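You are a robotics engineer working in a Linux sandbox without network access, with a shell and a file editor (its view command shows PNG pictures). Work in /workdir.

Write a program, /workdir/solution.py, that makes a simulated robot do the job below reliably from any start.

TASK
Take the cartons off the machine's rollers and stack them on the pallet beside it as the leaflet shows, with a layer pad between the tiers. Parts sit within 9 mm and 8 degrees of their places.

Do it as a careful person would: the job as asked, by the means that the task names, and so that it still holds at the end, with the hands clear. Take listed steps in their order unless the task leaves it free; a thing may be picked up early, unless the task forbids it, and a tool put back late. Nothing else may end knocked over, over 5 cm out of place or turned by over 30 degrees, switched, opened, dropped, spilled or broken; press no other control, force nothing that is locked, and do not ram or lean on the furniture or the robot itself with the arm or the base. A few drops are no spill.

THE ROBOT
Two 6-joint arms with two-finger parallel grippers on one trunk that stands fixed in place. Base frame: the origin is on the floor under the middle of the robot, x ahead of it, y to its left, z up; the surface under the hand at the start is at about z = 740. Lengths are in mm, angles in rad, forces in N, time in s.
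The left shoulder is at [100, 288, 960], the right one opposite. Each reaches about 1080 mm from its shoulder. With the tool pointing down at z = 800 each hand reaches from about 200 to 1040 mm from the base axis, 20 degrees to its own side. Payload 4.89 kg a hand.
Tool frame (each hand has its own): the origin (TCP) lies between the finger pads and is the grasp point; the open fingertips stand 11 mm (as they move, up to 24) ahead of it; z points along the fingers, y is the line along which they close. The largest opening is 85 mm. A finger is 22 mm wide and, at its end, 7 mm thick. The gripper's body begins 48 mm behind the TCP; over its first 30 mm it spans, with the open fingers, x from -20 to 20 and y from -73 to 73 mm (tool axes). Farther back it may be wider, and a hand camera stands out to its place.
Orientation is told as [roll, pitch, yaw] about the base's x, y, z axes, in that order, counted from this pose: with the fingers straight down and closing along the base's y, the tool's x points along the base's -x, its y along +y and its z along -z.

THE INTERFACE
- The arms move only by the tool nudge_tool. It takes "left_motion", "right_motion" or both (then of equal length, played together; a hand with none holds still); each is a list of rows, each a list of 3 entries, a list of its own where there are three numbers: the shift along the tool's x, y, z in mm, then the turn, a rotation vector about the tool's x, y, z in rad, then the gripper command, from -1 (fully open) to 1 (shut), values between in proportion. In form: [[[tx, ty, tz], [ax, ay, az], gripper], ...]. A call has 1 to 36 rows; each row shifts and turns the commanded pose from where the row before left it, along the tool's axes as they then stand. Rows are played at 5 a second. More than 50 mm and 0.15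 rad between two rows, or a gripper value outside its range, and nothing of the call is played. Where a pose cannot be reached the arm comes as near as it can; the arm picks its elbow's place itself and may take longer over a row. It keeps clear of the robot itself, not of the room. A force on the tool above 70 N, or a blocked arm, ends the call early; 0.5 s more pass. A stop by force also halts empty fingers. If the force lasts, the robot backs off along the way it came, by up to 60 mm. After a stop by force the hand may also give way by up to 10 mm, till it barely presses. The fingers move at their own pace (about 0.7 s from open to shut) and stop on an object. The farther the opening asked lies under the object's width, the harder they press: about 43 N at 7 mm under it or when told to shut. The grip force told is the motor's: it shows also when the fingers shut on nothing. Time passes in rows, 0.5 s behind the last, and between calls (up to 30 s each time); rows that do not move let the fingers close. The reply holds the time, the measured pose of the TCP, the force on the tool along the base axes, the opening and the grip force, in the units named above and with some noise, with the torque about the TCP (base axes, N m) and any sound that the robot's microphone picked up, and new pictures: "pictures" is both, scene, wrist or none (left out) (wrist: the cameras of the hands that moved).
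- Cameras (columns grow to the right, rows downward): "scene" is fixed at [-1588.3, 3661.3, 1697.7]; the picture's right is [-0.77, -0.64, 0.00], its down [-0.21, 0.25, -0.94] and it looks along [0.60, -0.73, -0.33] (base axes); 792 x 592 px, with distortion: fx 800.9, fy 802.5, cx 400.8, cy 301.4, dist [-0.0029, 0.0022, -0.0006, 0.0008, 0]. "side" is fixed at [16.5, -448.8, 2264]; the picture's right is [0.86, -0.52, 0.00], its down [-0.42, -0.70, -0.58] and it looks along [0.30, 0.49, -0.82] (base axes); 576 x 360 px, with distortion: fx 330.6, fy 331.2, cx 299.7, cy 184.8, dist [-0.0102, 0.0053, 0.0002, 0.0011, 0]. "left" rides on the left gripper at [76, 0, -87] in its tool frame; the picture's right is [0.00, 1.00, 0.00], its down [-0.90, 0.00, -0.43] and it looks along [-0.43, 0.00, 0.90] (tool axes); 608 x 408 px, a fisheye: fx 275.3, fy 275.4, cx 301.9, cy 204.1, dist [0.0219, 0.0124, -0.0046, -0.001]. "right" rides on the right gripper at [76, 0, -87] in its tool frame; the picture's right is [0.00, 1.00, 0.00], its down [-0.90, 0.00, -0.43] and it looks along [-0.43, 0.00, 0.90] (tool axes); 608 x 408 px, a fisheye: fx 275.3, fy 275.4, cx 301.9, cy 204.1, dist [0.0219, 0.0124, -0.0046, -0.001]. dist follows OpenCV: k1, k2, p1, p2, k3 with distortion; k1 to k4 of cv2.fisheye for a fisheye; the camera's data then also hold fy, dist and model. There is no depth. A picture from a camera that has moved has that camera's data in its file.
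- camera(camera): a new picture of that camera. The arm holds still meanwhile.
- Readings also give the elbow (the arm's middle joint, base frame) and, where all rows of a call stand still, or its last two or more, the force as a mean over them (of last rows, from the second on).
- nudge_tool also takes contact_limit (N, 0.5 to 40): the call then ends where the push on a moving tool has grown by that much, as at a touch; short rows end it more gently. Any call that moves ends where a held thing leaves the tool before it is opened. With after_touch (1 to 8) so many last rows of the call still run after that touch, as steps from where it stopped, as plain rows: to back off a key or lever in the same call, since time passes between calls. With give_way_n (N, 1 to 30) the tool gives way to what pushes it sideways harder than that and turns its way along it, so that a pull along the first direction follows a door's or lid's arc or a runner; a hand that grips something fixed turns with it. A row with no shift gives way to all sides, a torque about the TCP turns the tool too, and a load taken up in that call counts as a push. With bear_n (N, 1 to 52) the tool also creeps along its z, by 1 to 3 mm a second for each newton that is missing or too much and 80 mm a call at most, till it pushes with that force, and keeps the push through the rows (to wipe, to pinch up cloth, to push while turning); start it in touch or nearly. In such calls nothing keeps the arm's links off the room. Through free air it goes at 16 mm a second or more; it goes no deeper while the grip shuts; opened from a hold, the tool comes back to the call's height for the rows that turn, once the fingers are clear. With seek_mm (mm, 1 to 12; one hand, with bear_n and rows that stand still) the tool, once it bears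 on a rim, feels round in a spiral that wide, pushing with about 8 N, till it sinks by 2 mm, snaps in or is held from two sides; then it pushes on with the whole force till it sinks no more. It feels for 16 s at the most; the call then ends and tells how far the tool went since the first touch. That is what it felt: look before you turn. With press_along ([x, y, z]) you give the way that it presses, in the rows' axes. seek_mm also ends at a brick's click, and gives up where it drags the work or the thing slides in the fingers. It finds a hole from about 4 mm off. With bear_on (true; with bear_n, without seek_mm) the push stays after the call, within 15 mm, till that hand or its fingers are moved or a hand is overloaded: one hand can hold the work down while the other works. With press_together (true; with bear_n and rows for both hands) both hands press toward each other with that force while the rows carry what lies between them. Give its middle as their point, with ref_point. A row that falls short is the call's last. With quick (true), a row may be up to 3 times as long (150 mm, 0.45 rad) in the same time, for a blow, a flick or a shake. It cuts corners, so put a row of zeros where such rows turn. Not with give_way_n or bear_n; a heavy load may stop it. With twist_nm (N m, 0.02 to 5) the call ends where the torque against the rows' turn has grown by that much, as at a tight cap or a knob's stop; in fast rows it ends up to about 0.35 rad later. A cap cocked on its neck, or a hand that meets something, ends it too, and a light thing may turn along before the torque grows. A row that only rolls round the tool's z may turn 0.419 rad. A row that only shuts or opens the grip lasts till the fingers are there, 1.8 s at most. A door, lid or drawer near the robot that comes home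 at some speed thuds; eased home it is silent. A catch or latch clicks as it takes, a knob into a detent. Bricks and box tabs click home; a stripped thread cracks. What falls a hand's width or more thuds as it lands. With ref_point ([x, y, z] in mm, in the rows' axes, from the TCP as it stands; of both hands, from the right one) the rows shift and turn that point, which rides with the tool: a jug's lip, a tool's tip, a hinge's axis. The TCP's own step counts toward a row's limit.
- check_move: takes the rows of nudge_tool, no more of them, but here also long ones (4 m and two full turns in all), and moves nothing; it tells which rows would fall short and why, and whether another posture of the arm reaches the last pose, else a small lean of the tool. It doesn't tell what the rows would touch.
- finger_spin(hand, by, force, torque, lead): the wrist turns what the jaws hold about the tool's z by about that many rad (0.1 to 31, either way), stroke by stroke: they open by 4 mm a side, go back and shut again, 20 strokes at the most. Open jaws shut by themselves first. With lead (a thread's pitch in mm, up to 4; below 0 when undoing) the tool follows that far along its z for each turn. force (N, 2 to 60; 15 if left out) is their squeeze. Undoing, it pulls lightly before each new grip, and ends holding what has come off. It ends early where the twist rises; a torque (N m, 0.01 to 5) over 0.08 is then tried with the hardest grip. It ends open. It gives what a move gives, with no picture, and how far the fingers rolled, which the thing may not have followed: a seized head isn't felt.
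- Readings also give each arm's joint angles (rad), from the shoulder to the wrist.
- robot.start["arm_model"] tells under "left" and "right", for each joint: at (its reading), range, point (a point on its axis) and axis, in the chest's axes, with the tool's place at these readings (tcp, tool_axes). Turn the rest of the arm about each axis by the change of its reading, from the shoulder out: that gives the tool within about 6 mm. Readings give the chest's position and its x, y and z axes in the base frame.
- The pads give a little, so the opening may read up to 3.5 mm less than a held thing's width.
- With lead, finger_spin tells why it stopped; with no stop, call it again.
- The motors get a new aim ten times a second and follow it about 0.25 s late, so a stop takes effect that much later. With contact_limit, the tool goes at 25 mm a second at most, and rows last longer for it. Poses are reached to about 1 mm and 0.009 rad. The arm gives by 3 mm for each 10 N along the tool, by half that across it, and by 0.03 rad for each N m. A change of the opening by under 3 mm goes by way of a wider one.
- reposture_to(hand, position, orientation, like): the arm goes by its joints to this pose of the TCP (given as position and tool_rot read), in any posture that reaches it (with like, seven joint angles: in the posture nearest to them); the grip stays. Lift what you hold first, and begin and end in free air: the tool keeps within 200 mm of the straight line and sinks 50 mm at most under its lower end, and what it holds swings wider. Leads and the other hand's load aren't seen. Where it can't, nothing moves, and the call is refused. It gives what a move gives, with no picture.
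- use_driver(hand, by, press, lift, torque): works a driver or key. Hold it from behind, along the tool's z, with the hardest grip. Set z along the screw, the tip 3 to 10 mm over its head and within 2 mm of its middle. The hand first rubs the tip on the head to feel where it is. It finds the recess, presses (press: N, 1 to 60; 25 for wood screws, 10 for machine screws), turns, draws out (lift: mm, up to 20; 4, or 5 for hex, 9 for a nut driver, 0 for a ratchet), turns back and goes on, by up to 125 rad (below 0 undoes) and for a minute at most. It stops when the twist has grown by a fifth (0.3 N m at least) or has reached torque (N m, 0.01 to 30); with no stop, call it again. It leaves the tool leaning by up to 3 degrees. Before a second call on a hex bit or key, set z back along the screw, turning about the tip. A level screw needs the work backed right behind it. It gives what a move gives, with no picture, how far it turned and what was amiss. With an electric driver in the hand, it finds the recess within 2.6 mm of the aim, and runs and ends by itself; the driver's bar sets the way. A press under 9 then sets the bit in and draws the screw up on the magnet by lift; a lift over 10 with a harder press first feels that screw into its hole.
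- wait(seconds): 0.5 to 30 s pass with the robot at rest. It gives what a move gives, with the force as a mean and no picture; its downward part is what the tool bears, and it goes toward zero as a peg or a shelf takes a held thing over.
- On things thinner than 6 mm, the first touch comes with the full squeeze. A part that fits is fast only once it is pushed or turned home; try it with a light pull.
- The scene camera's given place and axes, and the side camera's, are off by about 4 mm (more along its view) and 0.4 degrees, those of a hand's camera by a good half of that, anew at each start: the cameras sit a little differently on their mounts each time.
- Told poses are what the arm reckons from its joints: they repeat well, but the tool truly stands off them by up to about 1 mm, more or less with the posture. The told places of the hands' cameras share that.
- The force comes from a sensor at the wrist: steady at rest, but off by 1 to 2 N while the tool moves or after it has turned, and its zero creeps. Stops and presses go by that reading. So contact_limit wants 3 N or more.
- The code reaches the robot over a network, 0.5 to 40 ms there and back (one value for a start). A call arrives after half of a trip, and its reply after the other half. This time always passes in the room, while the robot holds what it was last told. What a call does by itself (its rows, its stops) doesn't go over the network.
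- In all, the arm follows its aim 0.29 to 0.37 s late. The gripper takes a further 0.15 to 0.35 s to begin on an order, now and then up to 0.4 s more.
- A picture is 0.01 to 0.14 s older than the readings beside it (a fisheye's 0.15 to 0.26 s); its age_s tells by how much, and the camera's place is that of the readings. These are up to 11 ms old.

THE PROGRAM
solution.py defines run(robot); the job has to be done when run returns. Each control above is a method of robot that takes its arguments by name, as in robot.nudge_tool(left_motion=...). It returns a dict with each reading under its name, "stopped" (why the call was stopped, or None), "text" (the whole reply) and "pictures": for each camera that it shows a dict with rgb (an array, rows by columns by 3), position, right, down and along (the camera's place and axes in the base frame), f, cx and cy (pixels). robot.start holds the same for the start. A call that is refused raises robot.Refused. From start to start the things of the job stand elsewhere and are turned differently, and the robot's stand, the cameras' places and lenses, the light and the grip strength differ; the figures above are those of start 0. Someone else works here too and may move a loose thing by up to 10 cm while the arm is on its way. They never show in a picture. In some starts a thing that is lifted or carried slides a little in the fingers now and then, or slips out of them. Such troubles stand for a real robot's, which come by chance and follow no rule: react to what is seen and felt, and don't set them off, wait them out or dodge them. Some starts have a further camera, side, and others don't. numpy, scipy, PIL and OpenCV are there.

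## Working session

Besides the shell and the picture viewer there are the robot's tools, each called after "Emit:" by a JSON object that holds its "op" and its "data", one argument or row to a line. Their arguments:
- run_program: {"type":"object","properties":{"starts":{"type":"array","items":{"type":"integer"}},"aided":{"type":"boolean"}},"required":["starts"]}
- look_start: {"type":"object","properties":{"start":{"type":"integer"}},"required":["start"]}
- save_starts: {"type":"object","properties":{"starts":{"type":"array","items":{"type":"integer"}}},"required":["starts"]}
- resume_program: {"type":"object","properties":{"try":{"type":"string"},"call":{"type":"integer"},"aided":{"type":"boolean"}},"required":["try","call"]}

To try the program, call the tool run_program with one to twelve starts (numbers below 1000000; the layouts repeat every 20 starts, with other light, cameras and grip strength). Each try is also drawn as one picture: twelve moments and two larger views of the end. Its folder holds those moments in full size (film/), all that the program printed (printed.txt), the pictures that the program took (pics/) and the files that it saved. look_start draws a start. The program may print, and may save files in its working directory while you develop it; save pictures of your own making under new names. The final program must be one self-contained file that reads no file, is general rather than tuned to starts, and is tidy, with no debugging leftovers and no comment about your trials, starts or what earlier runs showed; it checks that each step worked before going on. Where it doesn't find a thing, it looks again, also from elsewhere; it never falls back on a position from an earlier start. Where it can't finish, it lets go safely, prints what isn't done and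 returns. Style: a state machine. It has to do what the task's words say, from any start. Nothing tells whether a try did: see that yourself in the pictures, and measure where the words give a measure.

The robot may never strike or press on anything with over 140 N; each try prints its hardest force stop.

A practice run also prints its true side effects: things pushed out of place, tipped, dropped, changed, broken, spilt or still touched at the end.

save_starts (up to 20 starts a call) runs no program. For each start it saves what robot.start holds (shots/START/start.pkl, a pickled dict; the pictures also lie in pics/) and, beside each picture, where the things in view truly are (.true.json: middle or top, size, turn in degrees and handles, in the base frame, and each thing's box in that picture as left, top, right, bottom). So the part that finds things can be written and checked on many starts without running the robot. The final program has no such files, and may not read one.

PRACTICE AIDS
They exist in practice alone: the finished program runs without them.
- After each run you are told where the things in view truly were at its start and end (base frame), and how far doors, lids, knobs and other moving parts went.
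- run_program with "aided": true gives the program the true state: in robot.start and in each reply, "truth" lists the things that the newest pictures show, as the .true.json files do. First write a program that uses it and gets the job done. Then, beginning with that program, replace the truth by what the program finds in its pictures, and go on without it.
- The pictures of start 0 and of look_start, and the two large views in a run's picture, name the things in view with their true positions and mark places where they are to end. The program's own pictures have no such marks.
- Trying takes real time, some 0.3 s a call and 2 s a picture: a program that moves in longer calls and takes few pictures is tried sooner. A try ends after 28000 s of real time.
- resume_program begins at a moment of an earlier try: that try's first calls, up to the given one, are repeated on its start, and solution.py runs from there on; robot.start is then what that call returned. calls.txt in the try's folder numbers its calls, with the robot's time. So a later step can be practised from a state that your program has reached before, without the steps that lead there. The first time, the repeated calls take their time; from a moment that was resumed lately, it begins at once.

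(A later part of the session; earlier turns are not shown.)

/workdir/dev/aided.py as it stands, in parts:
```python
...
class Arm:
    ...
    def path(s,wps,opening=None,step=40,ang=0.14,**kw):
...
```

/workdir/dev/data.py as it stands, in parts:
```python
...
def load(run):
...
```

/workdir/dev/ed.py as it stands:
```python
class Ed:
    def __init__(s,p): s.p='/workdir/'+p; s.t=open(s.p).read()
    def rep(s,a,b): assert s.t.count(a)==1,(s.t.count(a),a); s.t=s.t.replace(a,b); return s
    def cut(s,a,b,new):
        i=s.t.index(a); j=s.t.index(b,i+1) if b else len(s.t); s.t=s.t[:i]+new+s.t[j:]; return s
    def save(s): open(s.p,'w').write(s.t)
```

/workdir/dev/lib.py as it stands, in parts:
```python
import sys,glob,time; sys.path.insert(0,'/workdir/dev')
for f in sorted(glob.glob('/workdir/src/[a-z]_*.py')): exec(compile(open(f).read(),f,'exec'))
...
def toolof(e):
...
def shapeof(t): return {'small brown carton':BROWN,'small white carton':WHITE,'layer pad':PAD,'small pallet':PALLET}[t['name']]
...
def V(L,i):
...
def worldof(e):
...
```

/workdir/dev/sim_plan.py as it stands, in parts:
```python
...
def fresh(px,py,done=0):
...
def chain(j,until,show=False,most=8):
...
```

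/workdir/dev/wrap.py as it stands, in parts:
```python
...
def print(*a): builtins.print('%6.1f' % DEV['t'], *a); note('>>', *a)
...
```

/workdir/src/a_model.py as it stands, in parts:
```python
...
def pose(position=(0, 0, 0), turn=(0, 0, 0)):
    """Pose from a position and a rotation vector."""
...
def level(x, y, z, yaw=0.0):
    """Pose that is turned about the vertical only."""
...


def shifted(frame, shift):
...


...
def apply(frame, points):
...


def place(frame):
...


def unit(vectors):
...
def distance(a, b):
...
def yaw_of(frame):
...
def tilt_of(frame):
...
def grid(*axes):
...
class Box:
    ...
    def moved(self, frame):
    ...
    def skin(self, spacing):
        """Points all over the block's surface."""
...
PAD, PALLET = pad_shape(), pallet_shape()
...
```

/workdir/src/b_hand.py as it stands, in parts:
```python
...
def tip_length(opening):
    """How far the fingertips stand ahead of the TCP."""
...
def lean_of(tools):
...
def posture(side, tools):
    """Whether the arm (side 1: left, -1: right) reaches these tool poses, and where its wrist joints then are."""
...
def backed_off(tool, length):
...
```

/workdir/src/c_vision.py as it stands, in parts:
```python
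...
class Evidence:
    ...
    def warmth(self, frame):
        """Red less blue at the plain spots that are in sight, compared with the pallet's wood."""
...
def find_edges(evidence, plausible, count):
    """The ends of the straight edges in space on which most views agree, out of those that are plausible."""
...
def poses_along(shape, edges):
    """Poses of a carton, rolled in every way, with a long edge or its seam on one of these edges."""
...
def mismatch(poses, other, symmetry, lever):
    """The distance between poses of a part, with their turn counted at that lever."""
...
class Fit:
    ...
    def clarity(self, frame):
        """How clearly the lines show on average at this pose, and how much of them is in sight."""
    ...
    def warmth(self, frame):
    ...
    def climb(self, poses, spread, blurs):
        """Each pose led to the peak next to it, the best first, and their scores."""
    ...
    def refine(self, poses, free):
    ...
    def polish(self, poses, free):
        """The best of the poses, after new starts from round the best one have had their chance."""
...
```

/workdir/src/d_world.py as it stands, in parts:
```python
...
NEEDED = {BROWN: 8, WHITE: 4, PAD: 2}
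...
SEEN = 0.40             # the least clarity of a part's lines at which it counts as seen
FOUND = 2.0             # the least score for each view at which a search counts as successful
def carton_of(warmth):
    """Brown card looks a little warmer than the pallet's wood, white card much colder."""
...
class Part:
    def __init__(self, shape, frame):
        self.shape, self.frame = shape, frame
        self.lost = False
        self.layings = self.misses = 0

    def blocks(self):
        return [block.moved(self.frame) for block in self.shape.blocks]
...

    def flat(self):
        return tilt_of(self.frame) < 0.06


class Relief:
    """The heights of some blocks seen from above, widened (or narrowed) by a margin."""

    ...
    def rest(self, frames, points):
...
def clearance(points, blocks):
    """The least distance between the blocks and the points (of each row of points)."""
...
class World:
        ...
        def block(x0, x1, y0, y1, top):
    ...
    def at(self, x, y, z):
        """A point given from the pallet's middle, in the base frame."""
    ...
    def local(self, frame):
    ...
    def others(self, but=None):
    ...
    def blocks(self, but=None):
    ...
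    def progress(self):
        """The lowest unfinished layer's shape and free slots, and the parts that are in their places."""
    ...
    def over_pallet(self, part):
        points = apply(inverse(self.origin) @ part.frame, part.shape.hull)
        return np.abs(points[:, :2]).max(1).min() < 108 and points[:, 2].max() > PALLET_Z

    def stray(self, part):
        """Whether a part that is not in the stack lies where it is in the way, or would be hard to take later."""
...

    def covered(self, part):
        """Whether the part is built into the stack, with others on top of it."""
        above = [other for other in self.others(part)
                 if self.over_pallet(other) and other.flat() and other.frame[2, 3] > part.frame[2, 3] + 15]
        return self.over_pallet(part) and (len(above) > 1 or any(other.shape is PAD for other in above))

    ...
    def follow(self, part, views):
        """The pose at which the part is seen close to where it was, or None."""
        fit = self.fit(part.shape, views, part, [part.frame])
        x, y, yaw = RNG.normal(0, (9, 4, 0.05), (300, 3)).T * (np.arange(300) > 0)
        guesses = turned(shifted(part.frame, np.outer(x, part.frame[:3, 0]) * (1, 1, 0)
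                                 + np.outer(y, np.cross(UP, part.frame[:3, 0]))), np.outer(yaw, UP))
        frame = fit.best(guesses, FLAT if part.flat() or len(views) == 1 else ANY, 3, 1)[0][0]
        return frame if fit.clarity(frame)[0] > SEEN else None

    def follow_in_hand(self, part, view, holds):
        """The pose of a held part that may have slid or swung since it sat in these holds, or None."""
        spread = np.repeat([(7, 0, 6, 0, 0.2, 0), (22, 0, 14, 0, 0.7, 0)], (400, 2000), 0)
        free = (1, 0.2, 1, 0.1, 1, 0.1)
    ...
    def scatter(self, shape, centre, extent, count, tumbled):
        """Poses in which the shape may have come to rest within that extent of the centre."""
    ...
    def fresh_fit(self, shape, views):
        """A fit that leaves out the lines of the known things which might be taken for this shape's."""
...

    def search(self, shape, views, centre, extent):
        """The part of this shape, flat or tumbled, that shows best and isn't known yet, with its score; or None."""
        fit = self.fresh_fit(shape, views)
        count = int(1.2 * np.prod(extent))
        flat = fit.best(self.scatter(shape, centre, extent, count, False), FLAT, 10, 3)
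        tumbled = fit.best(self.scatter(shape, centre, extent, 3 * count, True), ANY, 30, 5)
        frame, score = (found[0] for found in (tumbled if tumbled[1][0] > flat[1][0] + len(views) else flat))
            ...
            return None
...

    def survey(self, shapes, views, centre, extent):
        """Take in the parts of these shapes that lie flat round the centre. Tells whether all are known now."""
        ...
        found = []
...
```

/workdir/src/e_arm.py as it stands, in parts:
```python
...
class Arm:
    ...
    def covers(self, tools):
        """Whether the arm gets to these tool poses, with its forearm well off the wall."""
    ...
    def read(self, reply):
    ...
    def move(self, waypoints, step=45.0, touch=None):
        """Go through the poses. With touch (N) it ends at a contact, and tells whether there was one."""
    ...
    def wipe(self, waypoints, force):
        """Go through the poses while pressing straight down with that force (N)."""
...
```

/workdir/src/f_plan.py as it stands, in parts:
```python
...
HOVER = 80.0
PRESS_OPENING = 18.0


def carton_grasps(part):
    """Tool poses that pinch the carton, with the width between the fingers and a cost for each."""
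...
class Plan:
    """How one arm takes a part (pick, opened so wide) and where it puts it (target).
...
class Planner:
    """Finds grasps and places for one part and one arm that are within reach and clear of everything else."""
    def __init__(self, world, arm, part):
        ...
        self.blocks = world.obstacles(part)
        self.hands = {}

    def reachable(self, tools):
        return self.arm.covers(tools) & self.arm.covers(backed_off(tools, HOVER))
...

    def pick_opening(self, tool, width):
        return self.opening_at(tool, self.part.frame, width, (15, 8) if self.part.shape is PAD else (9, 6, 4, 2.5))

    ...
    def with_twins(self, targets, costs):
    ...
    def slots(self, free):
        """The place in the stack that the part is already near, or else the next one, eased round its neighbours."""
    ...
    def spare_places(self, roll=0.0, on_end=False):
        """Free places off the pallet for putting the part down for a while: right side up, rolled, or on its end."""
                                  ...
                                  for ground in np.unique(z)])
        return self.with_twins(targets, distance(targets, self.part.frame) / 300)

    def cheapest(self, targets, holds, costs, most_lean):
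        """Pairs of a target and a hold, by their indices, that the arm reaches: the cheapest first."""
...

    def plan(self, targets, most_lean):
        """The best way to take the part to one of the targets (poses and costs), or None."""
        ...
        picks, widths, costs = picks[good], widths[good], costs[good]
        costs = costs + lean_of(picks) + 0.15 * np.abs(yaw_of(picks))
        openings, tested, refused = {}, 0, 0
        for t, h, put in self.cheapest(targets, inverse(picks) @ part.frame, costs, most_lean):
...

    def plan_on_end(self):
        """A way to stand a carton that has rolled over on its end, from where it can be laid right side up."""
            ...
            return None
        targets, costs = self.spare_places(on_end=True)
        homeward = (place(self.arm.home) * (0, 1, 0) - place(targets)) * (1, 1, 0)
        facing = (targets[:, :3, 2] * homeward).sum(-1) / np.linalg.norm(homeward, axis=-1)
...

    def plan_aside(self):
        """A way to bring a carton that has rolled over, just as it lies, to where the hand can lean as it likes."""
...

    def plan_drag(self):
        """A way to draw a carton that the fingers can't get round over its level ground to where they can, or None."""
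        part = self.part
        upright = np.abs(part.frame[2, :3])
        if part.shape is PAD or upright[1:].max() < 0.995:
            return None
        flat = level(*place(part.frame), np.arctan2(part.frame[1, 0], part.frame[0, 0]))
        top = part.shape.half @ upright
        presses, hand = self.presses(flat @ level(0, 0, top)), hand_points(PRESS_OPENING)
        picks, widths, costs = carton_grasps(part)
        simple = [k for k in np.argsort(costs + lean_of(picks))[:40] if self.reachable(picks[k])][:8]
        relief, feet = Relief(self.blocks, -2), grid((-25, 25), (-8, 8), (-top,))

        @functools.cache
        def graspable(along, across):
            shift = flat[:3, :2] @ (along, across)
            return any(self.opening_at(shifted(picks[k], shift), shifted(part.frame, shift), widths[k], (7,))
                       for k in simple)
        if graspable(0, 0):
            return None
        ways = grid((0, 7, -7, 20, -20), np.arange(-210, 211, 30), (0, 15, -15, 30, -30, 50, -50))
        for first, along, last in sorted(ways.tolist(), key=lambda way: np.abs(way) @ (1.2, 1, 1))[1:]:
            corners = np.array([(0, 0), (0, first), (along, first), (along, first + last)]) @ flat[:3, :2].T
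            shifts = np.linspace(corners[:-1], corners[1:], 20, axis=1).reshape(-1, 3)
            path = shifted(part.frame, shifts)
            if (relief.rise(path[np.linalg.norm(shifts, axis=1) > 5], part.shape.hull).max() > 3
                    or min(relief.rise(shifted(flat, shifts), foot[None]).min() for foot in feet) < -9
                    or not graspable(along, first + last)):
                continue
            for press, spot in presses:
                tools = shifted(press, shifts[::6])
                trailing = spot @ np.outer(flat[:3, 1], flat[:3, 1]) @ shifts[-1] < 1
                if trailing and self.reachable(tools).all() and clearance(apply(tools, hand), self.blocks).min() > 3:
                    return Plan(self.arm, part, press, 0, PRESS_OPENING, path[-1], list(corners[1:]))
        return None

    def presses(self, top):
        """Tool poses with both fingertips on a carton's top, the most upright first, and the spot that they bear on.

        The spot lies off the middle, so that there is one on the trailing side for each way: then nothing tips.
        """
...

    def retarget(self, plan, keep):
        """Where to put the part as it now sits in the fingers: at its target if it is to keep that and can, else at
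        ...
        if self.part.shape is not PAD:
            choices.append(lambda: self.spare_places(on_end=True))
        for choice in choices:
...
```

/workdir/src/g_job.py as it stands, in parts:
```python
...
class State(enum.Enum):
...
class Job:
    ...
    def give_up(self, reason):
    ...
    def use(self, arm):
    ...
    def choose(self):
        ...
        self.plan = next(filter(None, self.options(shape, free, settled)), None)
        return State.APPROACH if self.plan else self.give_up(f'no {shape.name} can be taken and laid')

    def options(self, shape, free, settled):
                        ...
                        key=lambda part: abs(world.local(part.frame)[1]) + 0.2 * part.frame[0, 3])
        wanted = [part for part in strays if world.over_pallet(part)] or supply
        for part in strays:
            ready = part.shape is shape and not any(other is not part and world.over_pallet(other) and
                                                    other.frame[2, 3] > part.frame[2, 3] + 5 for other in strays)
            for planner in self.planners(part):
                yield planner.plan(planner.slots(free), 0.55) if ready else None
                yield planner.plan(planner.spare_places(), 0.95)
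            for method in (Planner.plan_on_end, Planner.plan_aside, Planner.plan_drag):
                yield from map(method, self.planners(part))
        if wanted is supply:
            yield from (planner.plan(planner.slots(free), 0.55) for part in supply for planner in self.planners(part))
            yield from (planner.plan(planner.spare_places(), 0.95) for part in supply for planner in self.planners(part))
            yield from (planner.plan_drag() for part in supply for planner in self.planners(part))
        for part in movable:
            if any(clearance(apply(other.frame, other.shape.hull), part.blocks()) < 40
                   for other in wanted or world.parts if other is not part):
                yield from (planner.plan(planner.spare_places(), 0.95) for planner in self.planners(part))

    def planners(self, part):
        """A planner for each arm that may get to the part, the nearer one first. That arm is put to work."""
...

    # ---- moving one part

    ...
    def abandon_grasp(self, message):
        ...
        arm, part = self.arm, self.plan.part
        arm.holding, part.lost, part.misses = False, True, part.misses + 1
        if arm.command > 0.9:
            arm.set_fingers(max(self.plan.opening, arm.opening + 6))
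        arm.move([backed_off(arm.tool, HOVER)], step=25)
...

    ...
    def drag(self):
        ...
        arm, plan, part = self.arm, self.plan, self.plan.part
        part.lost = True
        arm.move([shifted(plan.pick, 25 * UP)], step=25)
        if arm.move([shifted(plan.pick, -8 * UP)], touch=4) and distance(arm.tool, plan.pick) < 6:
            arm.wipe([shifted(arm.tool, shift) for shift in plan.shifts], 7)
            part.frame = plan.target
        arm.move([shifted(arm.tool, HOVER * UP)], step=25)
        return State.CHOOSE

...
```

```bash
cd /workdir && sed -i 's/unit\[/axis[/g' src/a_model.py && cat > /tmp/e.py <<'E'
import sys; sys.path.insert(0,'/workdir/dev')
from ed import Ed
e=Ed('src/d_world.py')
e.cut('''    def search(self, shape''','''    def survey(self''','''    def edge_guesses(self, fit, centre, extent):
        """Poses of a carton that explain an unknown edge round the centre, and that rest on something."""
        relief = Relief(self.blocks(), -8)

        def plausible(ends):
            height, length = -relief.rise(np.eye(4), ends[:, :, None]), np.linalg.norm(ends[:, 1] - ends[:, 0], axis=1)
            return ((np.abs(ends - centre)[..., :2] < np.add(extent, 55)).all((1, 2)) & (length > 25) & (length < 120)
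                    & (height.min(1) > -4) & (height.max(1) > 12) & (ends[..., 2].max(1) < 1030))
        guesses = poses_along(fit.shape, find_edges(fit.evidence, plausible, 80))
        rise = relief.rise(guesses, fit.shape.blocks[0].skin(28))
        guesses = guesses[(rise < 7) & (rise > -25)]
        return guesses[np.argsort(-fit.score(guesses, 3.5))[:1500]] if len(guesses) else guesses

    def search(self, shape, views, centre, extent):
        """The part of this shape, flat or tumbled, that shows best and isn't known yet, with its score; or None."""
        fit = self.fresh_fit(shape, views)
        count = int(1.2 * np.prod(extent))
        flat = fit.best(self.scatter(shape, centre, extent, count, False), FLAT, 10, 3)[0][0]
        poses = np.r_[[flat], fit.best(self.scatter(shape, centre, extent, 3 * count, True), ANY, 20, 3)[0]]
        if shape is not PAD:
            poses = np.r_[poses, fit.best(np.r_[poses, self.edge_guesses(fit, centre, extent)], ANY, 20, 4)[0]]
            best = poses[np.argmax(fit.score(poses, 0.8))]
            rolled = fit.climb(best @ pose(turn=np.outer(range(4), (np.pi / 2, 0, 0))), fit.SPREAD, fit.ROUGH)[0]
            poses = np.r_[poses, fit.refine(rolled, ANY)[0]]
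        frame = fit.polish(poses[np.argsort(-fit.score(poses, 0.8))[:2]], ANY)
        if tilt_of(frame) < 0.1:
            frame = self.laid_flat(fit, frame)
        score = fit.score(frame[None], 0.8)[0]
        if fit.clarity(frame)[0] < SEEN or score < FOUND * len(views):
            return None
        return (score, Part(shape, frame)) if shape is PAD or shape is carton_of(fit.warmth(frame)) else None

    def laid_flat(self, fit, frame):
        """The level pose on the ground under this one, unless the views speak clearly against it."""
        flat = Relief(self.blocks(), -4).rest(level(*place(frame), yaw_of(frame))[None], fit.shape.hull)
        poses, scores = fit.refine(flat, FLAT)
        return poses[0] if scores[0] > 0.85 * fit.score(frame[None], 0.8)[0] else frame

''')
e.save()
E
python3 /tmp/e.py; cat > dev/bench_search.py <<'E'
# every search group: lost parts that are truly there; also removes one known carton
exec(open('/workdir/dev/lib.py').read())
def tc(t):
    c=np.array(t['centre'],float)
    if shapeof(t) is PAD and t['tilt']<3: c[2]=t['foot_top_z'][0]+1.5
    return c
for r in sys.argv[1:]:
    L=load(r); S=[i for i,e in enumerate(L) if e['tag']=='SEARCH']; groups=[]; seen=set()
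    for i in S:
        y=yaw_of(toolof(L[i]))
        if groups and groups[-1][-1]==i-1 and len(groups[-1])<4 and y<1: groups[-1].append(i)
        else: groups.append([i])
    for g in groups:
        e=L[g[0]]; W=worldof(e); vs=[V(L,i) for i in g]
        # point looked at
        A=np.zeros((3,3)); b=np.zeros(3)
        for v in vs:
            d=v.tool[:3,:3]@unit(np.array([-0.16,0,0.99])); M=np.eye(3)-np.outer(d,d); A+=M; b+=M@place(v.frame)
        if len(g)<3: continue
        c=np.linalg.solve(A,b)
        T={}
        for i in g:
            for t in L[i]['truth']:
                if t['name'] not in('leaflet','small pallet'): T[tuple(t['centre'])]=t
        for shape in NEEDED:
            if not any(p.lost and p.shape is shape for p in W.parts): continue
            unk=[t for t in T.values() if shapeof(t) is shape and all(np.linalg.norm(tc(t)-place(p.frame))>8 for p in W.others()) and np.abs(tc(t)-c)[:2].max()<150]
            key=(tuple(np.round(c[:2]/30)),tuple(tuple(np.round(tc(t)/5)) for t in unk))
            if key in seen: continue
            seen.add(key); t0=time.time(); f=W.search(shape,vs,c,(135,135))
            if f:
                t=min([t for t in T.values() if shapeof(t) is shape],key=lambda t:np.linalg.norm(tc(t)-place(f[1].frame)))
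                err=np.linalg.norm(tc(t)-place(f[1].frame)); dt=np.degrees(tilt_of(f[1].frame))-t['tilt']
                res='%s %.1f/%.2f err %.1f tilt %d%+.0f'%('ok ' if err<5 and abs(dt)<7 else 'BAD',f[0],W.fresh_fit(shape,vs).clarity(f[1].frame)[0],err,t['tilt'],dt)
            else: res='MISS' if unk else 'none'
            print(r[5:],g[0],len(g),shape.name[:5],W.local(pose(c))[:2].round(),[(W.local(pose(tc(t))).round().tolist(),t['tilt']) for t in unk],res,'%.0fs'%(time.time()-t0),flush=True)
E
(OMP_NUM_THREADS=1 python3 dev/bench_search.py runs/017_start134 runs/017_start137 runs/017_start135 > /tmp/s1.txt 2>&1 &  OMP_NUM_THREADS=1 python3 dev/bench_search.py runs/017_start139 > /tmp/s2.txt 2>&1; wait); cat /tmp/s1.txt /tmp/s2.txt
```

```text
017_start134 31 4 brown [-26.  29.] [([22.0, 1.0, 846.0], 32)] ok  25.8/0.64 err 0.8 tilt 32-1 8s
017_start134 35 4 brown [31. 40.] [([59.0, -28.0, 802.0], 0), ([22.0, 1.0, 846.0], 32)] ok  25.1/0.62 err 0.8 tilt 32-1 8s
017_start134 39 4 brown [-114.    5.] [([22.0, 1.0, 846.0], 32)] ok  26.7/0.61 err 0.7 tilt 32-1 9s
017_start134 43 4 brown [ 50. 219.] [] none 7s
017_start134 47 4 brown [  57. -214.] [] ok  10.4/0.42 err 2.0 tilt 0+2 8s
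017_start134 51 4 brown [-111.  210.] [] none 8s
017_start134 55 4 brown [-112. -211.] [] none 7s
017_start134 59 4 brown [ 53. 396.] [] none 7s
017_start134 63 4 brown [-110.  400.] [] none 7s
017_start134 67 4 brown [  49. -409.] [] none 6s
017_start134 71 4 brown [-112. -420.] [] none 6s
017_start134 75 4 brown [ 61. 580.] [] none 6s
017_start134 79 4 brown [-113.  591.] [] none 7s
017_start137 21 4 brown [ -2. 131.] [([-0.0, 133.0, 764.0], 0)] ok  45.3/0.64 err 1.2 tilt 0+0 8s
017_start135 16 4 brown [ 20. 112.] [([32.0, 139.0, 765.0], 90)] ok  20.9/0.56 err 1.9 tilt 90-1 8s
017_start135 20 4 brown [50. 41.] [([32.0, 139.0, 765.0], 90)] ok  17.8/0.61 err 2.6 tilt 90-1 8s
017_start135 25 4 brown [-183.  114.] [] ok  26.7/0.62 err 2.1 tilt 90-1 8s
017_start135 29 4 brown [-112.  210.] [([-17.0, 135.0, 765.0], 90)] ok  19.8/0.62 err 2.8 tilt 90-2 8s
017_start135 43 4 brown [-201.  108.] [] ok  26.5/0.61 err 2.2 tilt 90-1 8s
017_start135 69 4 brown [-113.    0.] [([-17.0, 135.0, 765.0], 90)] ok  18.0/0.62 err 3.1 tilt 90-2 7s
017_start135 87 4 brown [-112.  210.] [([-17.0, 134.0, 765.0], 90)] ok  19.1/0.60 err 3.3 tilt 90-3 8s
017_start139 26 4 brown [-139.  349.] [([-137.0, 319.0, 817.0], 90)] ok  23.1/0.56 err 1.2 tilt 90-1 8s
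017_start139 32 4 brown [-147.  304.] [([-136.0, 305.0, 817.0], 90)] ok  25.4/0.56 err 0.8 tilt 90-1 8s
017_start139 43 4 brown [-123.  611.] [([-120.0, 609.0, 795.0], 90)] ok  30.0/0.66 err 1.1 tilt 90+0 7s
017_start139 53 4 brown [-124.  611.] [([-120.0, 610.0, 795.0], 90)] ok  29.0/0.64 err 1.3 tilt 90+0 7s
017_start139 108 4 brown [-24. 384.] [([-83.0, 404.0, 816.0], 0)] ok  43.7/0.62 err 0.6 tilt 0+0 8s
017_start139 126 4 brown [ 15. 132.] [([21.0, 133.0, 773.0], 12)] ok  35.2/0.58 err 1.0 tilt 12-0 9s
017_start139 130 4 brown [ 71. 212.] [([21.0, 133.0, 773.0], 12)] ok  28.2/0.59 err 0.7 tilt 12+0 8s
017_start139 134 4 brown [71. 10.] [([21.0, 133.0, 773.0], 12)] ok  18.3/0.52 err 1.2 tilt 12+1 8s
017_start139 138 4 brown [-112.  211.] [([21.0, 133.0, 773.0], 12)] ok  34.2/0.60 err 0.9 tilt 12-0 9s
017_start139 142 4 brown [-111.    1.] [([21.0, 133.0, 773.0], 12)] ok  17.7/0.53 err 1.4 tilt 12+0 8s
017_start139 146 4 brown [ 74. 401.] [] none 6s
017_start139 150 4 brown [-113.  401.] [] none 7s
017_start139 154 4 brown [  72. -210.] [] none 7s
017_start139 158 4 brown [-113. -210.] [] none 6s
017_start139 162 4 brown [ 72. 592.] [] none 7s
017_start139 166 4 brown [-114.  592.] [([-79.0, 610.0, 764.0], 180)] ok  29.6/0.65 err 0.7 tilt 180-1 7s
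017_start139 170 4 brown [  72. -420.] [] none 6s
017_start139 174 4 brown [-113. -420.] [] none 6s
```

```bash
cd /workdir && (OMP_NUM_THREADS=1 python3 dev/bench_search.py runs/011_* runs/013_* runs/015_* > /tmp/s1.txt 2>&1 &) ; sleep 3; cat > /tmp/e.py <<'E'
import sys; sys.path.insert(0,'/workdir/dev')
from ed import Ed
e=Ed('src/d_world.py')
e.rep('''        self.layings = self.misses = 0
''','''        self.layings = self.misses = 0
        self.failures = []      # tool poses at which an attempt on it came to nothing
''')
e.rep('''    def flat(self):
        return tilt_of(self.frame) < 0.06
''','''    def flat(self):
        return tilt_of(self.frame) < 0.06

    def failures_at(self, tools):
        return sum(mismatch(tools, failure, 2 * np.pi, 50) < 12 for failure in self.failures)
''')
e.rep('''        frame = fit.best(guesses, FLAT if part.flat() or len(views) == 1 else ANY, 3, 1)[0][0]
        return frame if fit.clarity(frame)[0] > SEEN else None
''','''        frame = fit.best(guesses, FLAT if part.flat() or len(views) == 1 else ANY, 3, 1)[0][0]
        as_thought, turned_over = (sum(e.score(frame @ pose(turn=[(roll, 0, 0)]), 0.8)[0] for e in fit.evidence)
                                   for roll in (0, np.pi))
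        wrong_way_up = part.shape is not PAD and turned_over > as_thought + len(views)
        return frame if fit.clarity(frame)[0] > SEEN and not wrong_way_up else None
''')
e.save()
e=Ed('src/f_plan.py')
e.rep('''PRESS_OPENING = 18.0
''','''PRESS_OPENING = 18.0
LANE_Y = 143.0          # a carton drawn along this line beside the pallet keeps to the roller bed's flank
''')
e.cut('''        self.hands = {}

''','''    def pick_opening''','''        self.hand = functools.cache(hand_points)

    def reachable(self, tools):
        return self.arm.covers(tools) & self.arm.covers(backed_off(tools, HOVER))

    def opening_at(self, tool, frame, width, gaps):
        """The widest of these gaps beside the part with which the hand gets in, shuts and gets out, as an opening."""
        own, shut = [block.moved(frame) for block in self.part.shape.blocks], apply(tool, self.hand(width + 4))
        if clearance(posture(self.arm.side, tool)[1], self.blocks) < 58 or clearance(shut, own + self.blocks) < 0:
            return None
        for gap in gaps:
            opening = min(width + 2 * gap, OPEN)
            points = apply(backed_off(tool, np.array([0, 15, 40])), self.hand(opening)).reshape(-1, 3)
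            if clearance(points, self.blocks) > min(2.5, gap / 2) and clearance(points, own) > 1:
                return opening
        return None

''')
e.rep("costs = costs + lean_of(picks) + 0.15 * np.abs(yaw_of(picks))\n","costs = costs + lean_of(picks) + 0.15 * np.abs(yaw_of(picks)) + part.failures_at(picks)\n")
e.cut('''        targets, costs = self.spare_places(on_end=True)
''','''    def plan_aside''','''        targets, costs = self.places_on_end()
        new = self.part.error_from(targets) > 30
        return self.plan((targets[new], costs[new]), 0.95)

'''.replace("self.part.error_from(targets)","mismatch(targets, self.part.frame, np.pi, 55)"))
e.rep('''    def cheapest(self''','''    def places_on_end(self):
        """The places for standing a carton on end from which the arm can take it again to lay it right side up."""
        targets, costs = self.spare_places(on_end=True)
        lean, yaw = grid((-0.8, 0.8), (0, np.pi)).T
        picks = targets[:, None] @ pose(turn=np.outer(lean, (0, 1, 0))) @ level(0, 0, 20, yaw) @ FINGERS_DOWN
        good = lean_of(picks) < 1
        for shift in ((30, 0, 0), (-30, 0, 0)):
            good &= self.reachable(shifted(picks, shift))
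        turn = np.where(good, np.abs(yaw_of(picks)), np.inf).min(1)
        return targets[good.any(1)], (costs + 0.2 * turn)[good.any(1)]

    def cheapest(self''')
e.rep("choices.append(lambda: self.spare_places(on_end=True))","choices.append(self.places_on_end)")
e.cut('''    def plan_drag(self):''','''    def retarget(self''','''    def plan_drag(self):
        """A way to draw a carton that the fingers can't get round to where they can, or None."""
        part = self.part
        upright = np.abs(part.frame[2, :3])
        if part.shape is PAD or upright[1:].max() < 0.9:
            return None
        face = 1 + np.argmax(upright[1:])
        top = level(*place(part.frame) + part.shape.half[face] / upright[face] * UP,
                    np.arctan2(part.frame[1, 0], part.frame[0, 0]))
        for spot, corners in itertools.chain(self.ways_out_of_lane(top), self.ways_clear(top)):
            shifts = np.linspace(np.r_[[(0, 0, 0)], corners[:-1]], corners, 6).reshape(-1, 3)
            for press in self.presses(shifted(top, spot)):
                tools = shifted(press, shifts)
                if (not part.failures_at(tools[-1]) and self.reachable(tools).all()
                        and clearance(apply(tools, self.hand(PRESS_OPENING)), self.blocks).min() > 3):
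                    return Plan(self.arm, part, press, 0, PRESS_OPENING, shifted(part.frame, corners[-1]), list(corners))
        return None

    def ways_out_of_lane(self, top):
        """For a carton down between the pallet and the rollers: a spot at its front end, and how to tow it out."""
        world = self.world
        x, y, z = world.local(top)
        along = top[:3, 0] @ world.origin[:3, 0]
        if abs(x) < 165 and 115 < y < 160 and z < 810 and abs(along) > 0.9:
            spot = -30 * np.sign(along) * top[:3, 0]
            corners = [world.at(*corner, z) for corner in ((x - 34, LANE_Y), (-200, LANE_Y), (-205, 105))]
            yield spot, np.array(corners) - place(top) - spot

    def ways_clear(self, top):
        """Short ways over level ground, along the carton and then across it, after which it can be pinched.

        Each comes with the spot to press on: on the trailing side, so that nothing tips.
        """
        part = self.part
        picks, widths, costs = carton_grasps(part)
        simple = [k for k in np.argsort(costs + lean_of(picks))[:40] if self.reachable(picks[k])][:8]
        relief = Relief(self.blocks, -2)
        feet = grid((-25, 25), (-8, 8), (apply(part.frame, part.shape.hull)[:, 2].min() - top[2, 3],))
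        ways = grid(np.arange(-90, 91, 30), (0, 15, -15, 30, -30, 50, -50))
        for along, across in sorted(ways.tolist(), key=lambda way: np.abs(way).sum())[1:]:
            corners = np.array([(0, 0), (along, 0), (along, across)]) @ top[:3, :2].T
            shifts = np.linspace(corners[:-1], corners[1:], 20).reshape(-1, 3)
            path, end = shifted(part.frame, shifts[np.linalg.norm(shifts, axis=1) > 5]), corners[-1]
            if (relief.rise(path, part.shape.hull).max() < 3
                    and min(relief.rise(shifted(top, shifts), foot[None]).min() for foot in feet) > -9
                    and any(self.opening_at(shifted(picks[k], end), shifted(part.frame, end), widths[k], (7,))
                            for k in simple)):
                yield top[:3, :2] @ (0, -8 * np.sign(across)), corners[1:]

    @staticmethod
    def presses(spot):
        """Tool poses with both fingertips on this spot, the most upright first."""
        yaw, lean = grid(np.arange(4) * np.pi / 2, (0, 0.25, -0.25, 0.5, -0.5, 0.7, -0.7)).T
        tools = spot @ level(0, 0, 0, yaw) @ pose(turn=np.outer(lean, (0, 1, 0)))
        tools = tools @ level(-11 * np.sign(lean), 0, tip_length(PRESS_OPENING)) @ FINGERS_DOWN
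        return tools[np.argsort(lean_of(tools) + 0.05 * np.abs(yaw_of(tools)))]

''')
e.save()
e=Ed('src/g_job.py')
e.rep('''        arm.holding, part.lost, part.misses = False, True, part.misses + 1
''','''        arm.holding, part.lost, part.misses = False, True, part.misses + 1
        part.failures.append(self.plan.pick)
''')
e.rep('''        part.lost = True
        arm.move([shifted(plan.pick, 25 * UP)], step=25)
        if arm.move([shifted(plan.pick, -8 * UP)], touch=4) and distance(arm.tool, plan.pick) < 6:
            arm.wipe([shifted(arm.tool, shift) for shift in plan.shifts], 7)
            part.frame = plan.target
''','''        part.lost = True
        part.failures.append(shifted(plan.pick, plan.shifts[-1]))
        arm.move([shifted(plan.pick, 25 * UP)], step=25)
        if arm.move([shifted(plan.pick, -15 * UP)], touch=4) and distance(arm.tool, plan.pick) < 13:
            arm.wipe([shifted(arm.tool, shift) for shift in plan.shifts], 9)
            part.frame = plan.target
''')
e.save()
E
python3 /tmp/e.py; cat dev/sim_plan.py
```

```text
exec(open('/workdir/dev/lib.py').read())
# planning chains without the robot: the part jumps to each plan's target
class FakeRobot:
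    Refused=KeyError
    start={k+n:v for k,p in(('left',[430,560,1090]),('right',[430,-560,1090])) for n,v in(('_position',p),('_tool_rot',[0,0,0]),('_opening',85))}
Arm.reaches=lambda s,w: True
Job.use=lambda s,a: setattr(s,'arm',a)
def fresh(px,py,done=0):
    j=Job(FakeRobot); W=j.world=World(level(px,py,759)); j.left.move_in(py); j.right.move_in(py); kinds='BWBBBWBBWWBB'
    for k,(y,x) in zip(kinds,grid((214,298,382,466),(-138,-20,98))):
        s=BROWN if k=='B' else WHITE; W.parts.append(Part(s,level(*W.at(x,y,792+s.half[2]))))
    W.parts+=[Part(PAD,level(*W.at(-110,-260,741.5),.2)),Part(PAD,level(*W.at(110,-280,741.5)))]
    for _ in range(done):
        shape,free,settled=W.progress(); p=next(p for p in W.parts if p.shape is shape and p not in settled); p.frame=free[0]
    return j
def d(W,f): return '%s yaw %.0f tilt %.0f'%(W.local(f).round(),np.degrees(yaw_of(f)),np.degrees(tilt_of(f)))
def chain(j,until,show=False,most=8):
    W=j.world; out=[]
    for n in range(most):
        shape,free,settled=W.progress()
        if len(settled)>=until: return True,out
        t0=time.time(); p=next(filter(None,j.options(shape,free,settled)),None)
        if p is None: out.append('NONE %.0fs'%(time.time()-t0)); return False,out
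        out.append('%s %s %s lean %.2f %.2f -> %s %.0fs'%(p.arm.name,'drag' if p.shifts else 'take',d(W,p.part.frame),lean_of(p.pick),lean_of(p.put),d(W,p.target),time.time()-t0)); p.part.frame=p.target
    return False,out
```

```bash
cd /workdir && cat > /tmp/e.py <<'E'
import sys; sys.path.insert(0,'/workdir/dev')
from ed import Ed
e=Ed('src/d_world.py')
e.rep("np.abs(points[:, :2]).max(1).min() < 108","np.abs(points[:, :2]).max(1).min() < 96")
e.save()
e=Ed('src/f_plan.py')
e.cut('''        ways = grid(np.arange(-90, 91, 30)''','''    @staticmethod''','''
        def pinchable(shift):
            return any(self.opening_at(shifted(picks[k], shift), shifted(part.frame, shift), widths[k], (7,))
                       for k in simple)
        if pinchable(np.zeros(3)):
            return
        ways = grid(np.arange(-90, 91, 30), (0, 15, -15, 30, -30, 50, -50))
        for along, across in sorted(ways.tolist(), key=lambda way: np.abs(way).sum())[1:]:
            corners = np.array([(0, 0), (along, 0), (along, across)]) @ top[:3, :2].T
            shifts = np.linspace(corners[:-1], corners[1:], 20).reshape(-1, 3)
            path = shifted(part.frame, shifts[np.linalg.norm(shifts, axis=1) > 5])
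            if (relief.rise(path, part.shape.hull).max() < 3 and pinchable(corners[-1])
                    and min(relief.rise(shifted(top, shifts), foot[None]).min() for foot in feet) > -9):
                yield top[:3, :2] @ (0, -8 * np.sign(across)), corners[1:]

''')
e.rep('''        return self.with_twins(targets, distance(targets, self.part.frame) / 300)
''','''        crowding = sum(distance(targets, other.frame) < 150
                       for other in self.world.others(self.part) if self.world.stray(other))
        return self.with_twins(targets, distance(targets, self.part.frame) / 300 + crowding)
''')
e.save()
e=Ed('src/g_job.py')
e.rep('''        return State.APPROACH if self.plan else self.give_up(f'no {shape.name} can be taken and laid')
''','''        if self.plan:
            return State.APPROACH
        doubtful = [part for part in world.parts if part not in settled and world.stray(part) and part.misses < 4]
        for part in doubtful:
            part.lost, part.misses = True, part.misses + 1
        return State.SEARCH if doubtful else self.give_up(f'no {shape.name} can be taken and laid')
''')
e.cut('''        wanted = [part for part in strays''','''    def planners(self''','''        for part in strays:
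            ready = part.shape is shape and not any(other is not part and world.over_pallet(other) and
                                                    other.frame[2, 3] > part.frame[2, 3] + 5 for other in strays)
            for planner in self.planners([part]):
                yield planner.plan(planner.slots(free), 0.55) if ready else None
                yield planner.plan_spare()
            for method in (Planner.plan_on_end, Planner.plan_aside, Planner.plan_drag):
                yield from map(method, self.planners([part]))
        yield from map(Planner.plan_spare, self.planners(world.beside(strays, loose)))
        if not any(map(world.over_pallet, strays)):
            yield from (planner.plan(planner.slots(free), 0.55) for planner in self.planners(supply))
            for method in (Planner.plan_spare, Planner.plan_drag):
                yield from map(method, self.planners(supply))
        yield from map(Planner.plan_spare, self.planners(world.beside(strays + supply, movable)))

''')
e.cut('''    def planners(self''','''    # ---- moving one part''','''    def planners(self, parts):
        """For each part, a planner for each arm that may get to it, the nearer one first. That arm is put to work."""
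        for part in parts:
            y = self.world.local(part.frame)[1]
            for arm in (self.right, self.left) if part.shape is PAD or y < -120 else (self.left, self.right):
                if part.frame[1, 3] * arm.side > -300:
                    self.use(arm)
                    yield Planner(self.world, arm, part)

''')
e.save()
e=Ed('src/f_plan.py')
e.rep('''    def plan_on_end(self):''','''    def plan_spare(self):
        """A way to put the part down right side up, somewhere else off the pallet."""
        targets, costs = self.spare_places()
        elsewhere = distance(targets, self.part.frame) > 30
        return self.plan((targets[elsewhere], costs[elsewhere]), 0.95)

    def plan_on_end(self):''')
e.save()
e=Ed('src/d_world.py')
e.rep('''    def covered(self, part):''','''    @staticmethod
    def beside(parts, candidates):
        """Those candidates that lie close enough to one of the parts to hinder the hand."""
        return [other for other in candidates
                if any(clearance(apply(part.frame, part.shape.hull), other.blocks()) < 40
                       for part in parts if part is not other)]

    def covered(self, part):''')
e.save()
E
python3 /tmp/e.py; cat /tmp/s1.txt; OMP_NUM_THREADS=1 timeout 560 python3 dev/scenarios.py 4
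```

```text
011_start100 17 4 white [-21. 338.] [([-136.0, 466.0, 812.0], 0), ([-19.0, 213.0, 812.0], 0), ([100.0, 381.0, 812.0], 0), ([100.0, 297.0, 812.0], 0)] ok  52.6/0.66 err 1.5 tilt 0+0 9s
011_start100 55 4 pad [-12.  -7.] [([8.0, 0.0, 828.0], 0)] ok  42.0/0.70 err 0.8 tilt 0+0 6s
011_start100 59 4 brown [ 56. -21.] [([58.0, -27.0, 802.0], 0), ([-27.0, -59.0, 802.0], 0), ([-56.0, 27.0, 802.0], 0), ([27.0, 56.0, 802.0], 0)] MISS 6s
011_start100 59 4 pad [ 56. -21.] [([8.0, 0.0, 828.0], 0)] MISS 5s
011_start100 63 4 brown [-111.    0.] [([-27.0, -59.0, 802.0], 0), ([-56.0, 27.0, 802.0], 0), ([27.0, 56.0, 802.0], 0)] MISS 7s
011_start100 63 4 pad [-111.    0.] [([8.0, 0.0, 828.0], 0)] BAD 15.5/0.42 err 22.1 tilt 0+14 5s
flat gap [-20. 134. 764.] yaw -0 tilt 0 True 1 extra
      left drag [-20. 134. 764.] yaw -0 tilt 0 lean 0.00 0.00 -> [-175.  105.  764.] yaw -0 tilt 0 2s
side gap [ 30. 134. 765.] yaw -0 tilt 90 True 3 extra
      left drag [ 30. 134. 765.] yaw -0 tilt 90 lean 0.00 0.00 -> [-175.  105.  765.] yaw -0 tilt 90 2s
upside gap [ 30. 134. 764.] yaw -180 tilt 180 True 3 extra
      left drag [ 30. 134. 764.] yaw -180 tilt 180 lean 0.00 0.00 -> [-175.  105.  764.] yaw -180 tilt 180 2s
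flat gap early [  0. 128. 764.] yaw -0 tilt 0 True 1 extra
      left drag [  0. 128. 764.] yaw -0 tilt 0 lean 0.00 0.00 -> [-175.  105.  764.] yaw -0 tilt 0 1s
beside0 [-138.  348.  816.] yaw -0 tilt 0 True 1 extra
      left drag [-138.  298.  816.] yaw -0 tilt 0 lean 0.00 0.00 -> [-138.  268.  816.] yaw -0 tilt 0 2s
beside3 [ 98. 245. 816.] yaw -0 tilt 0 True 1 extra
      left drag [ 98. 245. 816.] yaw -0 tilt 0 lean 0.00 0.00 -> [ 98. 215. 816.] yaw -0 tilt 0 1s
beside mid [-20. 350. 816.] yaw -0 tilt 0 True 1 extra
      left drag [-20. 298. 816.] yaw -0 tilt 0 lean 0.00 0.00 -> [-110.  298.  816.] yaw -0 tilt 0 2s
rail [-20. 196. 857.] yaw -0 tilt 90 True 2 extra
front [-135.    0.  765.] yaw 90 tilt 90 True 3 extra
      left drag [-135.    0.  765.] yaw 90 tilt 90 lean 0.00 0.00 -> [-165.    0.  765.] yaw 90 tilt 90 4s
behind [135. -20. 770.] yaw 90 tilt 90 False 0 extra
      left take [-138.  466.  812.] yaw -0 tilt 0 lean 0.00 0.00 -> [-57.  27. 900.] yaw -90 tilt 0 5s
      NONE 6s
right [   0. -135.  760.] yaw -174 tilt 180 True 3 extra
      right drag [   0. -135.  760.] yaw -174 tilt 180 lean 0.25 0.25 -> [   3. -165.  760.] yaw -174 tilt 180 2s
right flat [   0. -127.  760.] yaw -0 tilt 0 True 1 extra
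      right drag [   0. -127.  760.] yaw -0 tilt 0 lean 0.50 0.50 -> [   0. -157.  760.] yaw -0 tilt 0 2s
front flat [-127.    0.  764.] yaw 90 tilt 0 True 1 extra
      left drag [-127.    0.  764.] yaw 90 tilt 0 lean 0.00 0.00 -> [-157.    0.  764.] yaw 90 tilt 0 3s
behind flat [127.   0. 764.] yaw 90 tilt 0 False -5 extra
      left take [ 98. 466. 816.] yaw -0 tilt 0 lean 0.00 0.00 -> [ 57.  27. 853.] yaw -90 tilt 0 4s
      NONE 6s
```

```bash
cd /workdir && sed -i 's/ways = grid(np.arange(-90, 91, 30)/ways = grid(np.arange(-210, 211, 30)/; s/"""Short ways over level ground/"""Ways over level ground/' src/f_plan.py && OMP_NUM_THREADS=1 timeout 560 python3 dev/scenarios.py 4 behind "behind flat"; cat /tmp/s1.txt | tail -n +7
```

```text
behind [135. -20. 770.] yaw 90 tilt 90 False 0 extra
      left take [-138.  466.  812.] yaw -0 tilt 0 lean 0.00 0.00 -> [-57.  27. 900.] yaw -90 tilt 0 10s
      NONE 18s
behind flat [127.   0. 764.] yaw 90 tilt 0 False -5 extra
      left take [ 98. 466. 816.] yaw -0 tilt 0 lean 0.00 0.00 -> [ 57.  27. 853.] yaw -90 tilt 0 4s
      NONE 6s
011_start100 67 4 brown [ 24. 131.] [([-56.0, 27.0, 802.0], 0), ([27.0, 56.0, 802.0], 0)] MISS 6s
011_start100 67 4 pad [ 24. 131.] [([8.0, 0.0, 828.0], 0)] MISS 5s
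011_start100 71 4 brown [  69. -213.] [] none 6s
011_start100 75 4 brown [-118.  189.] [([27.0, 56.0, 802.0], 0)] MISS 7s
011_start100 75 4 pad [-118.  189.] [] none 5s
011_start100 79 4 brown [-111. -210.] [] none 6s
011_start100 83 4 brown [-26. 154.] [([-56.0, 27.0, 802.0], 0), ([27.0, 56.0, 802.0], 0)] MISS 7s
011_start100 83 4 pad [-26. 154.] [] none 5s
011_start100 87 4 brown [-136.  267.] [] none 7s
011_start100 91 4 brown [  74. -418.] [] none 6s
011_start100 95 4 brown [-111. -420.] [] none 6s
011_start100 99 4 brown [-43. 210.] [] none 7s
011_start100 103 4 brown [-148.  299.] [] none 6s
011_start100 107 4 brown [-36. -41.] [([58.0, -27.0, 802.0], 0), ([-27.0, -59.0, 802.0], 0), ([-56.0, 27.0, 802.0], 0), ([27.0, 56.0, 802.0], 0)] MISS 7s
011_start100 115 4 brown [51. 29.] [([58.0, -27.0, 802.0], 0), ([-27.0, -59.0, 802.0], 0), ([-56.0, 27.0, 802.0], 0), ([27.0, 56.0, 802.0], 0)] MISS 7s
011_start100 119 4 brown [-121. -173.] [([-27.0, -59.0, 802.0], 0)] MISS 6s
011_start100 123 4 brown [  16. -102.] [([58.0, -27.0, 802.0], 0), ([-27.0, -59.0, 802.0], 0), ([-56.0, 27.0, 802.0], 0)] MISS 6s
```

```bash
cd /workdir && pkill -f bench_search; (OMP_NUM_THREADS=1 python3 dev/bench_search.py runs/013_* runs/015_* runs/012_* > /tmp/s1.txt 2>&1 &) ; cat > /tmp/a.py <<'E'
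exec(open('/workdir/dev/sim_plan.py').read())
H=np.pi/2
j=fresh(635,-32,7); W=j.world; shape,free,settled=W.progress()
p=[p for p in W.parts if p.shape is BROWN and p not in settled][0]; p.frame=level(*W.at(127,0,764),H)
top=p.frame@level(0,0,24)
for arm in (j.left,j.right):
    P=Planner(W,arm,p)
    ws=list(P.ways_clear(top)); print(len(ws),[w[1][-1] for w in ws[:8]])
    for spot,c in ws[:3]:
        shifts = np.linspace(np.r_[[(0, 0, 0)], c[:-1]], c, 6).reshape(-1, 3)
        print(spot,[(int(P.reachable(shifted(pr,shifts)).all()),round(clearance(apply(shifted(pr,shifts),P.hand(18.)),P.blocks).min())) for pr in P.presses(shifted(top,spot))])
E
OMP_NUM_THREADS=1 python3 /tmp/a.py
```

```text
0 []
0 []
```

```bash
cd /workdir && cat > /tmp/e.py <<'E'
import sys; sys.path.insert(0,'/workdir/dev')
from ed import Ed
e=Ed('src/f_plan.py')
e.cut('''        ways = grid(np.arange(-210, 211, 30)''','''            shifts = np.linspace(corners[:-1], corners[1:], 20)''','''        ways = grid((0, 15, -15, 28, -28, 50, -50), np.arange(-210, 211, 30), (0, 25, -25))
        for first, along, last in sorted(ways.tolist(), key=lambda way: np.abs(way) @ (1, 1, 1.2))[1:]:
            corners = np.array([(0, 0), (0, first), (along, first), (along, first + last)]) @ top[:3, :2].T
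''')
e.rep("yield top[:3, :2] @ (0, -8 * np.sign(across)), corners[1:]","yield top[:3, :2] @ (20 * np.sign(along), -8 * np.sign(first or last)), corners[1:]")
e.rep('''"""Ways over level ground, along the carton and then across it, after which it can be pinched.

        Each comes with the spot to press on: on the trailing side, so that nothing tips.''','''"""Ways over level ground, across the carton, along it and across again, after which it can be pinched.

        Each comes with the spot to press on, chosen so that the carton trails straight and doesn't tip.''')
e.rep("(20 * np.sign(along), -8","(20 * np.sign(along) * (first == 0), -8")
e.save()
E
python3 /tmp/e.py; OMP_NUM_THREADS=1 timeout 560 python3 dev/scenarios.py 4 behind "behind flat"; cat /tmp/s1.txt
```

```text
behind [135. -20. 770.] yaw 90 tilt 90 False 0 extra
      left take [-138.  466.  812.] yaw -0 tilt 0 lean 0.00 0.00 -> [-57.  27. 900.] yaw -90 tilt 0 16s
      NONE 29s
behind flat [127.   0. 764.] yaw 90 tilt 0 True 1 extra
      left drag [127.   0. 764.] yaw 90 tilt 0 lean 0.00 0.00 -> [155.  60. 764.] yaw 90 tilt 0 3s
      left take [155.  60. 764.] yaw 90 tilt 0 lean 0.15 0.15 -> [ 57.  27. 853.] yaw -90 tilt 0 0s
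      left take [ 98. 466. 816.] yaw -0 tilt 0 lean 0.00 0.00 -> [-27.  57. 853.] yaw -0 tilt 0 0s
      right take [ 110. -280.  742.] yaw -0 tilt 0 lean 0.00 0.00 -> [  0.   0. 878.] yaw -0 tilt 0 0s
      left take [-20. 214. 812.] yaw -0 tilt 0 lean 0.00 0.00 -> [ 57. -27. 900.] yaw -90 tilt 0 0s
      left take [ 98. 298. 812.] yaw -0 tilt 0 lean 0.00 0.00 -> [-27. -57. 900.] yaw -0 tilt 0 0s
      left take [ 98. 382. 812.] yaw -0 tilt 0 lean 0.00 0.00 -> [-57.  27. 900.] yaw -90 tilt 0 0s
      left take [-138.  466.  812.] yaw -0 tilt 0 lean 0.00 0.00 -> [ 27.  57. 900.] yaw -0 tilt 0 0s
013_start111 62 4 brown [ 53. 397.] [([100.0, 465.0, 816.0], 0)] ok  51.0/0.62 err 1.6 tilt 0+1 8s
013_start114 36 4 pad [  70. -232.] [([126.0, -276.0, 742.0], 0)] ok  34.7/0.68 err 0.8 tilt 0+0 4s
015_start115 47 4 brown [-10. 348.] [([-21.0, 378.0, 816.0], 0)] ok  30.2/0.52 err 0.2 tilt 0+0 8s
015_start115 59 4 brown [ -9. 415.] [([-23.0, 462.0, 816.0], 0)] ok  32.2/0.55 err 1.1 tilt 0+1 8s
015_start115 70 4 brown [ 57. 408.] [([97.0, 465.0, 816.0], 0)] ok  33.3/0.49 err 0.3 tilt 0+0 8s
015_start115 100 4 white [-46.  -5.] [([-27.0, -57.0, 900.0], 0)] ok  14.6/0.43 err 0.8 tilt 0+0 9s
015_start116 44 4 brown [-84. 250.] [([-117.0, 287.0, 816.0], 0)] ok  44.1/0.56 err 0.9 tilt 0+0 9s
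015_start116 66 4 brown [ 17. 327.] [([78.0, 348.0, 817.0], 90)] MISS 8s
```

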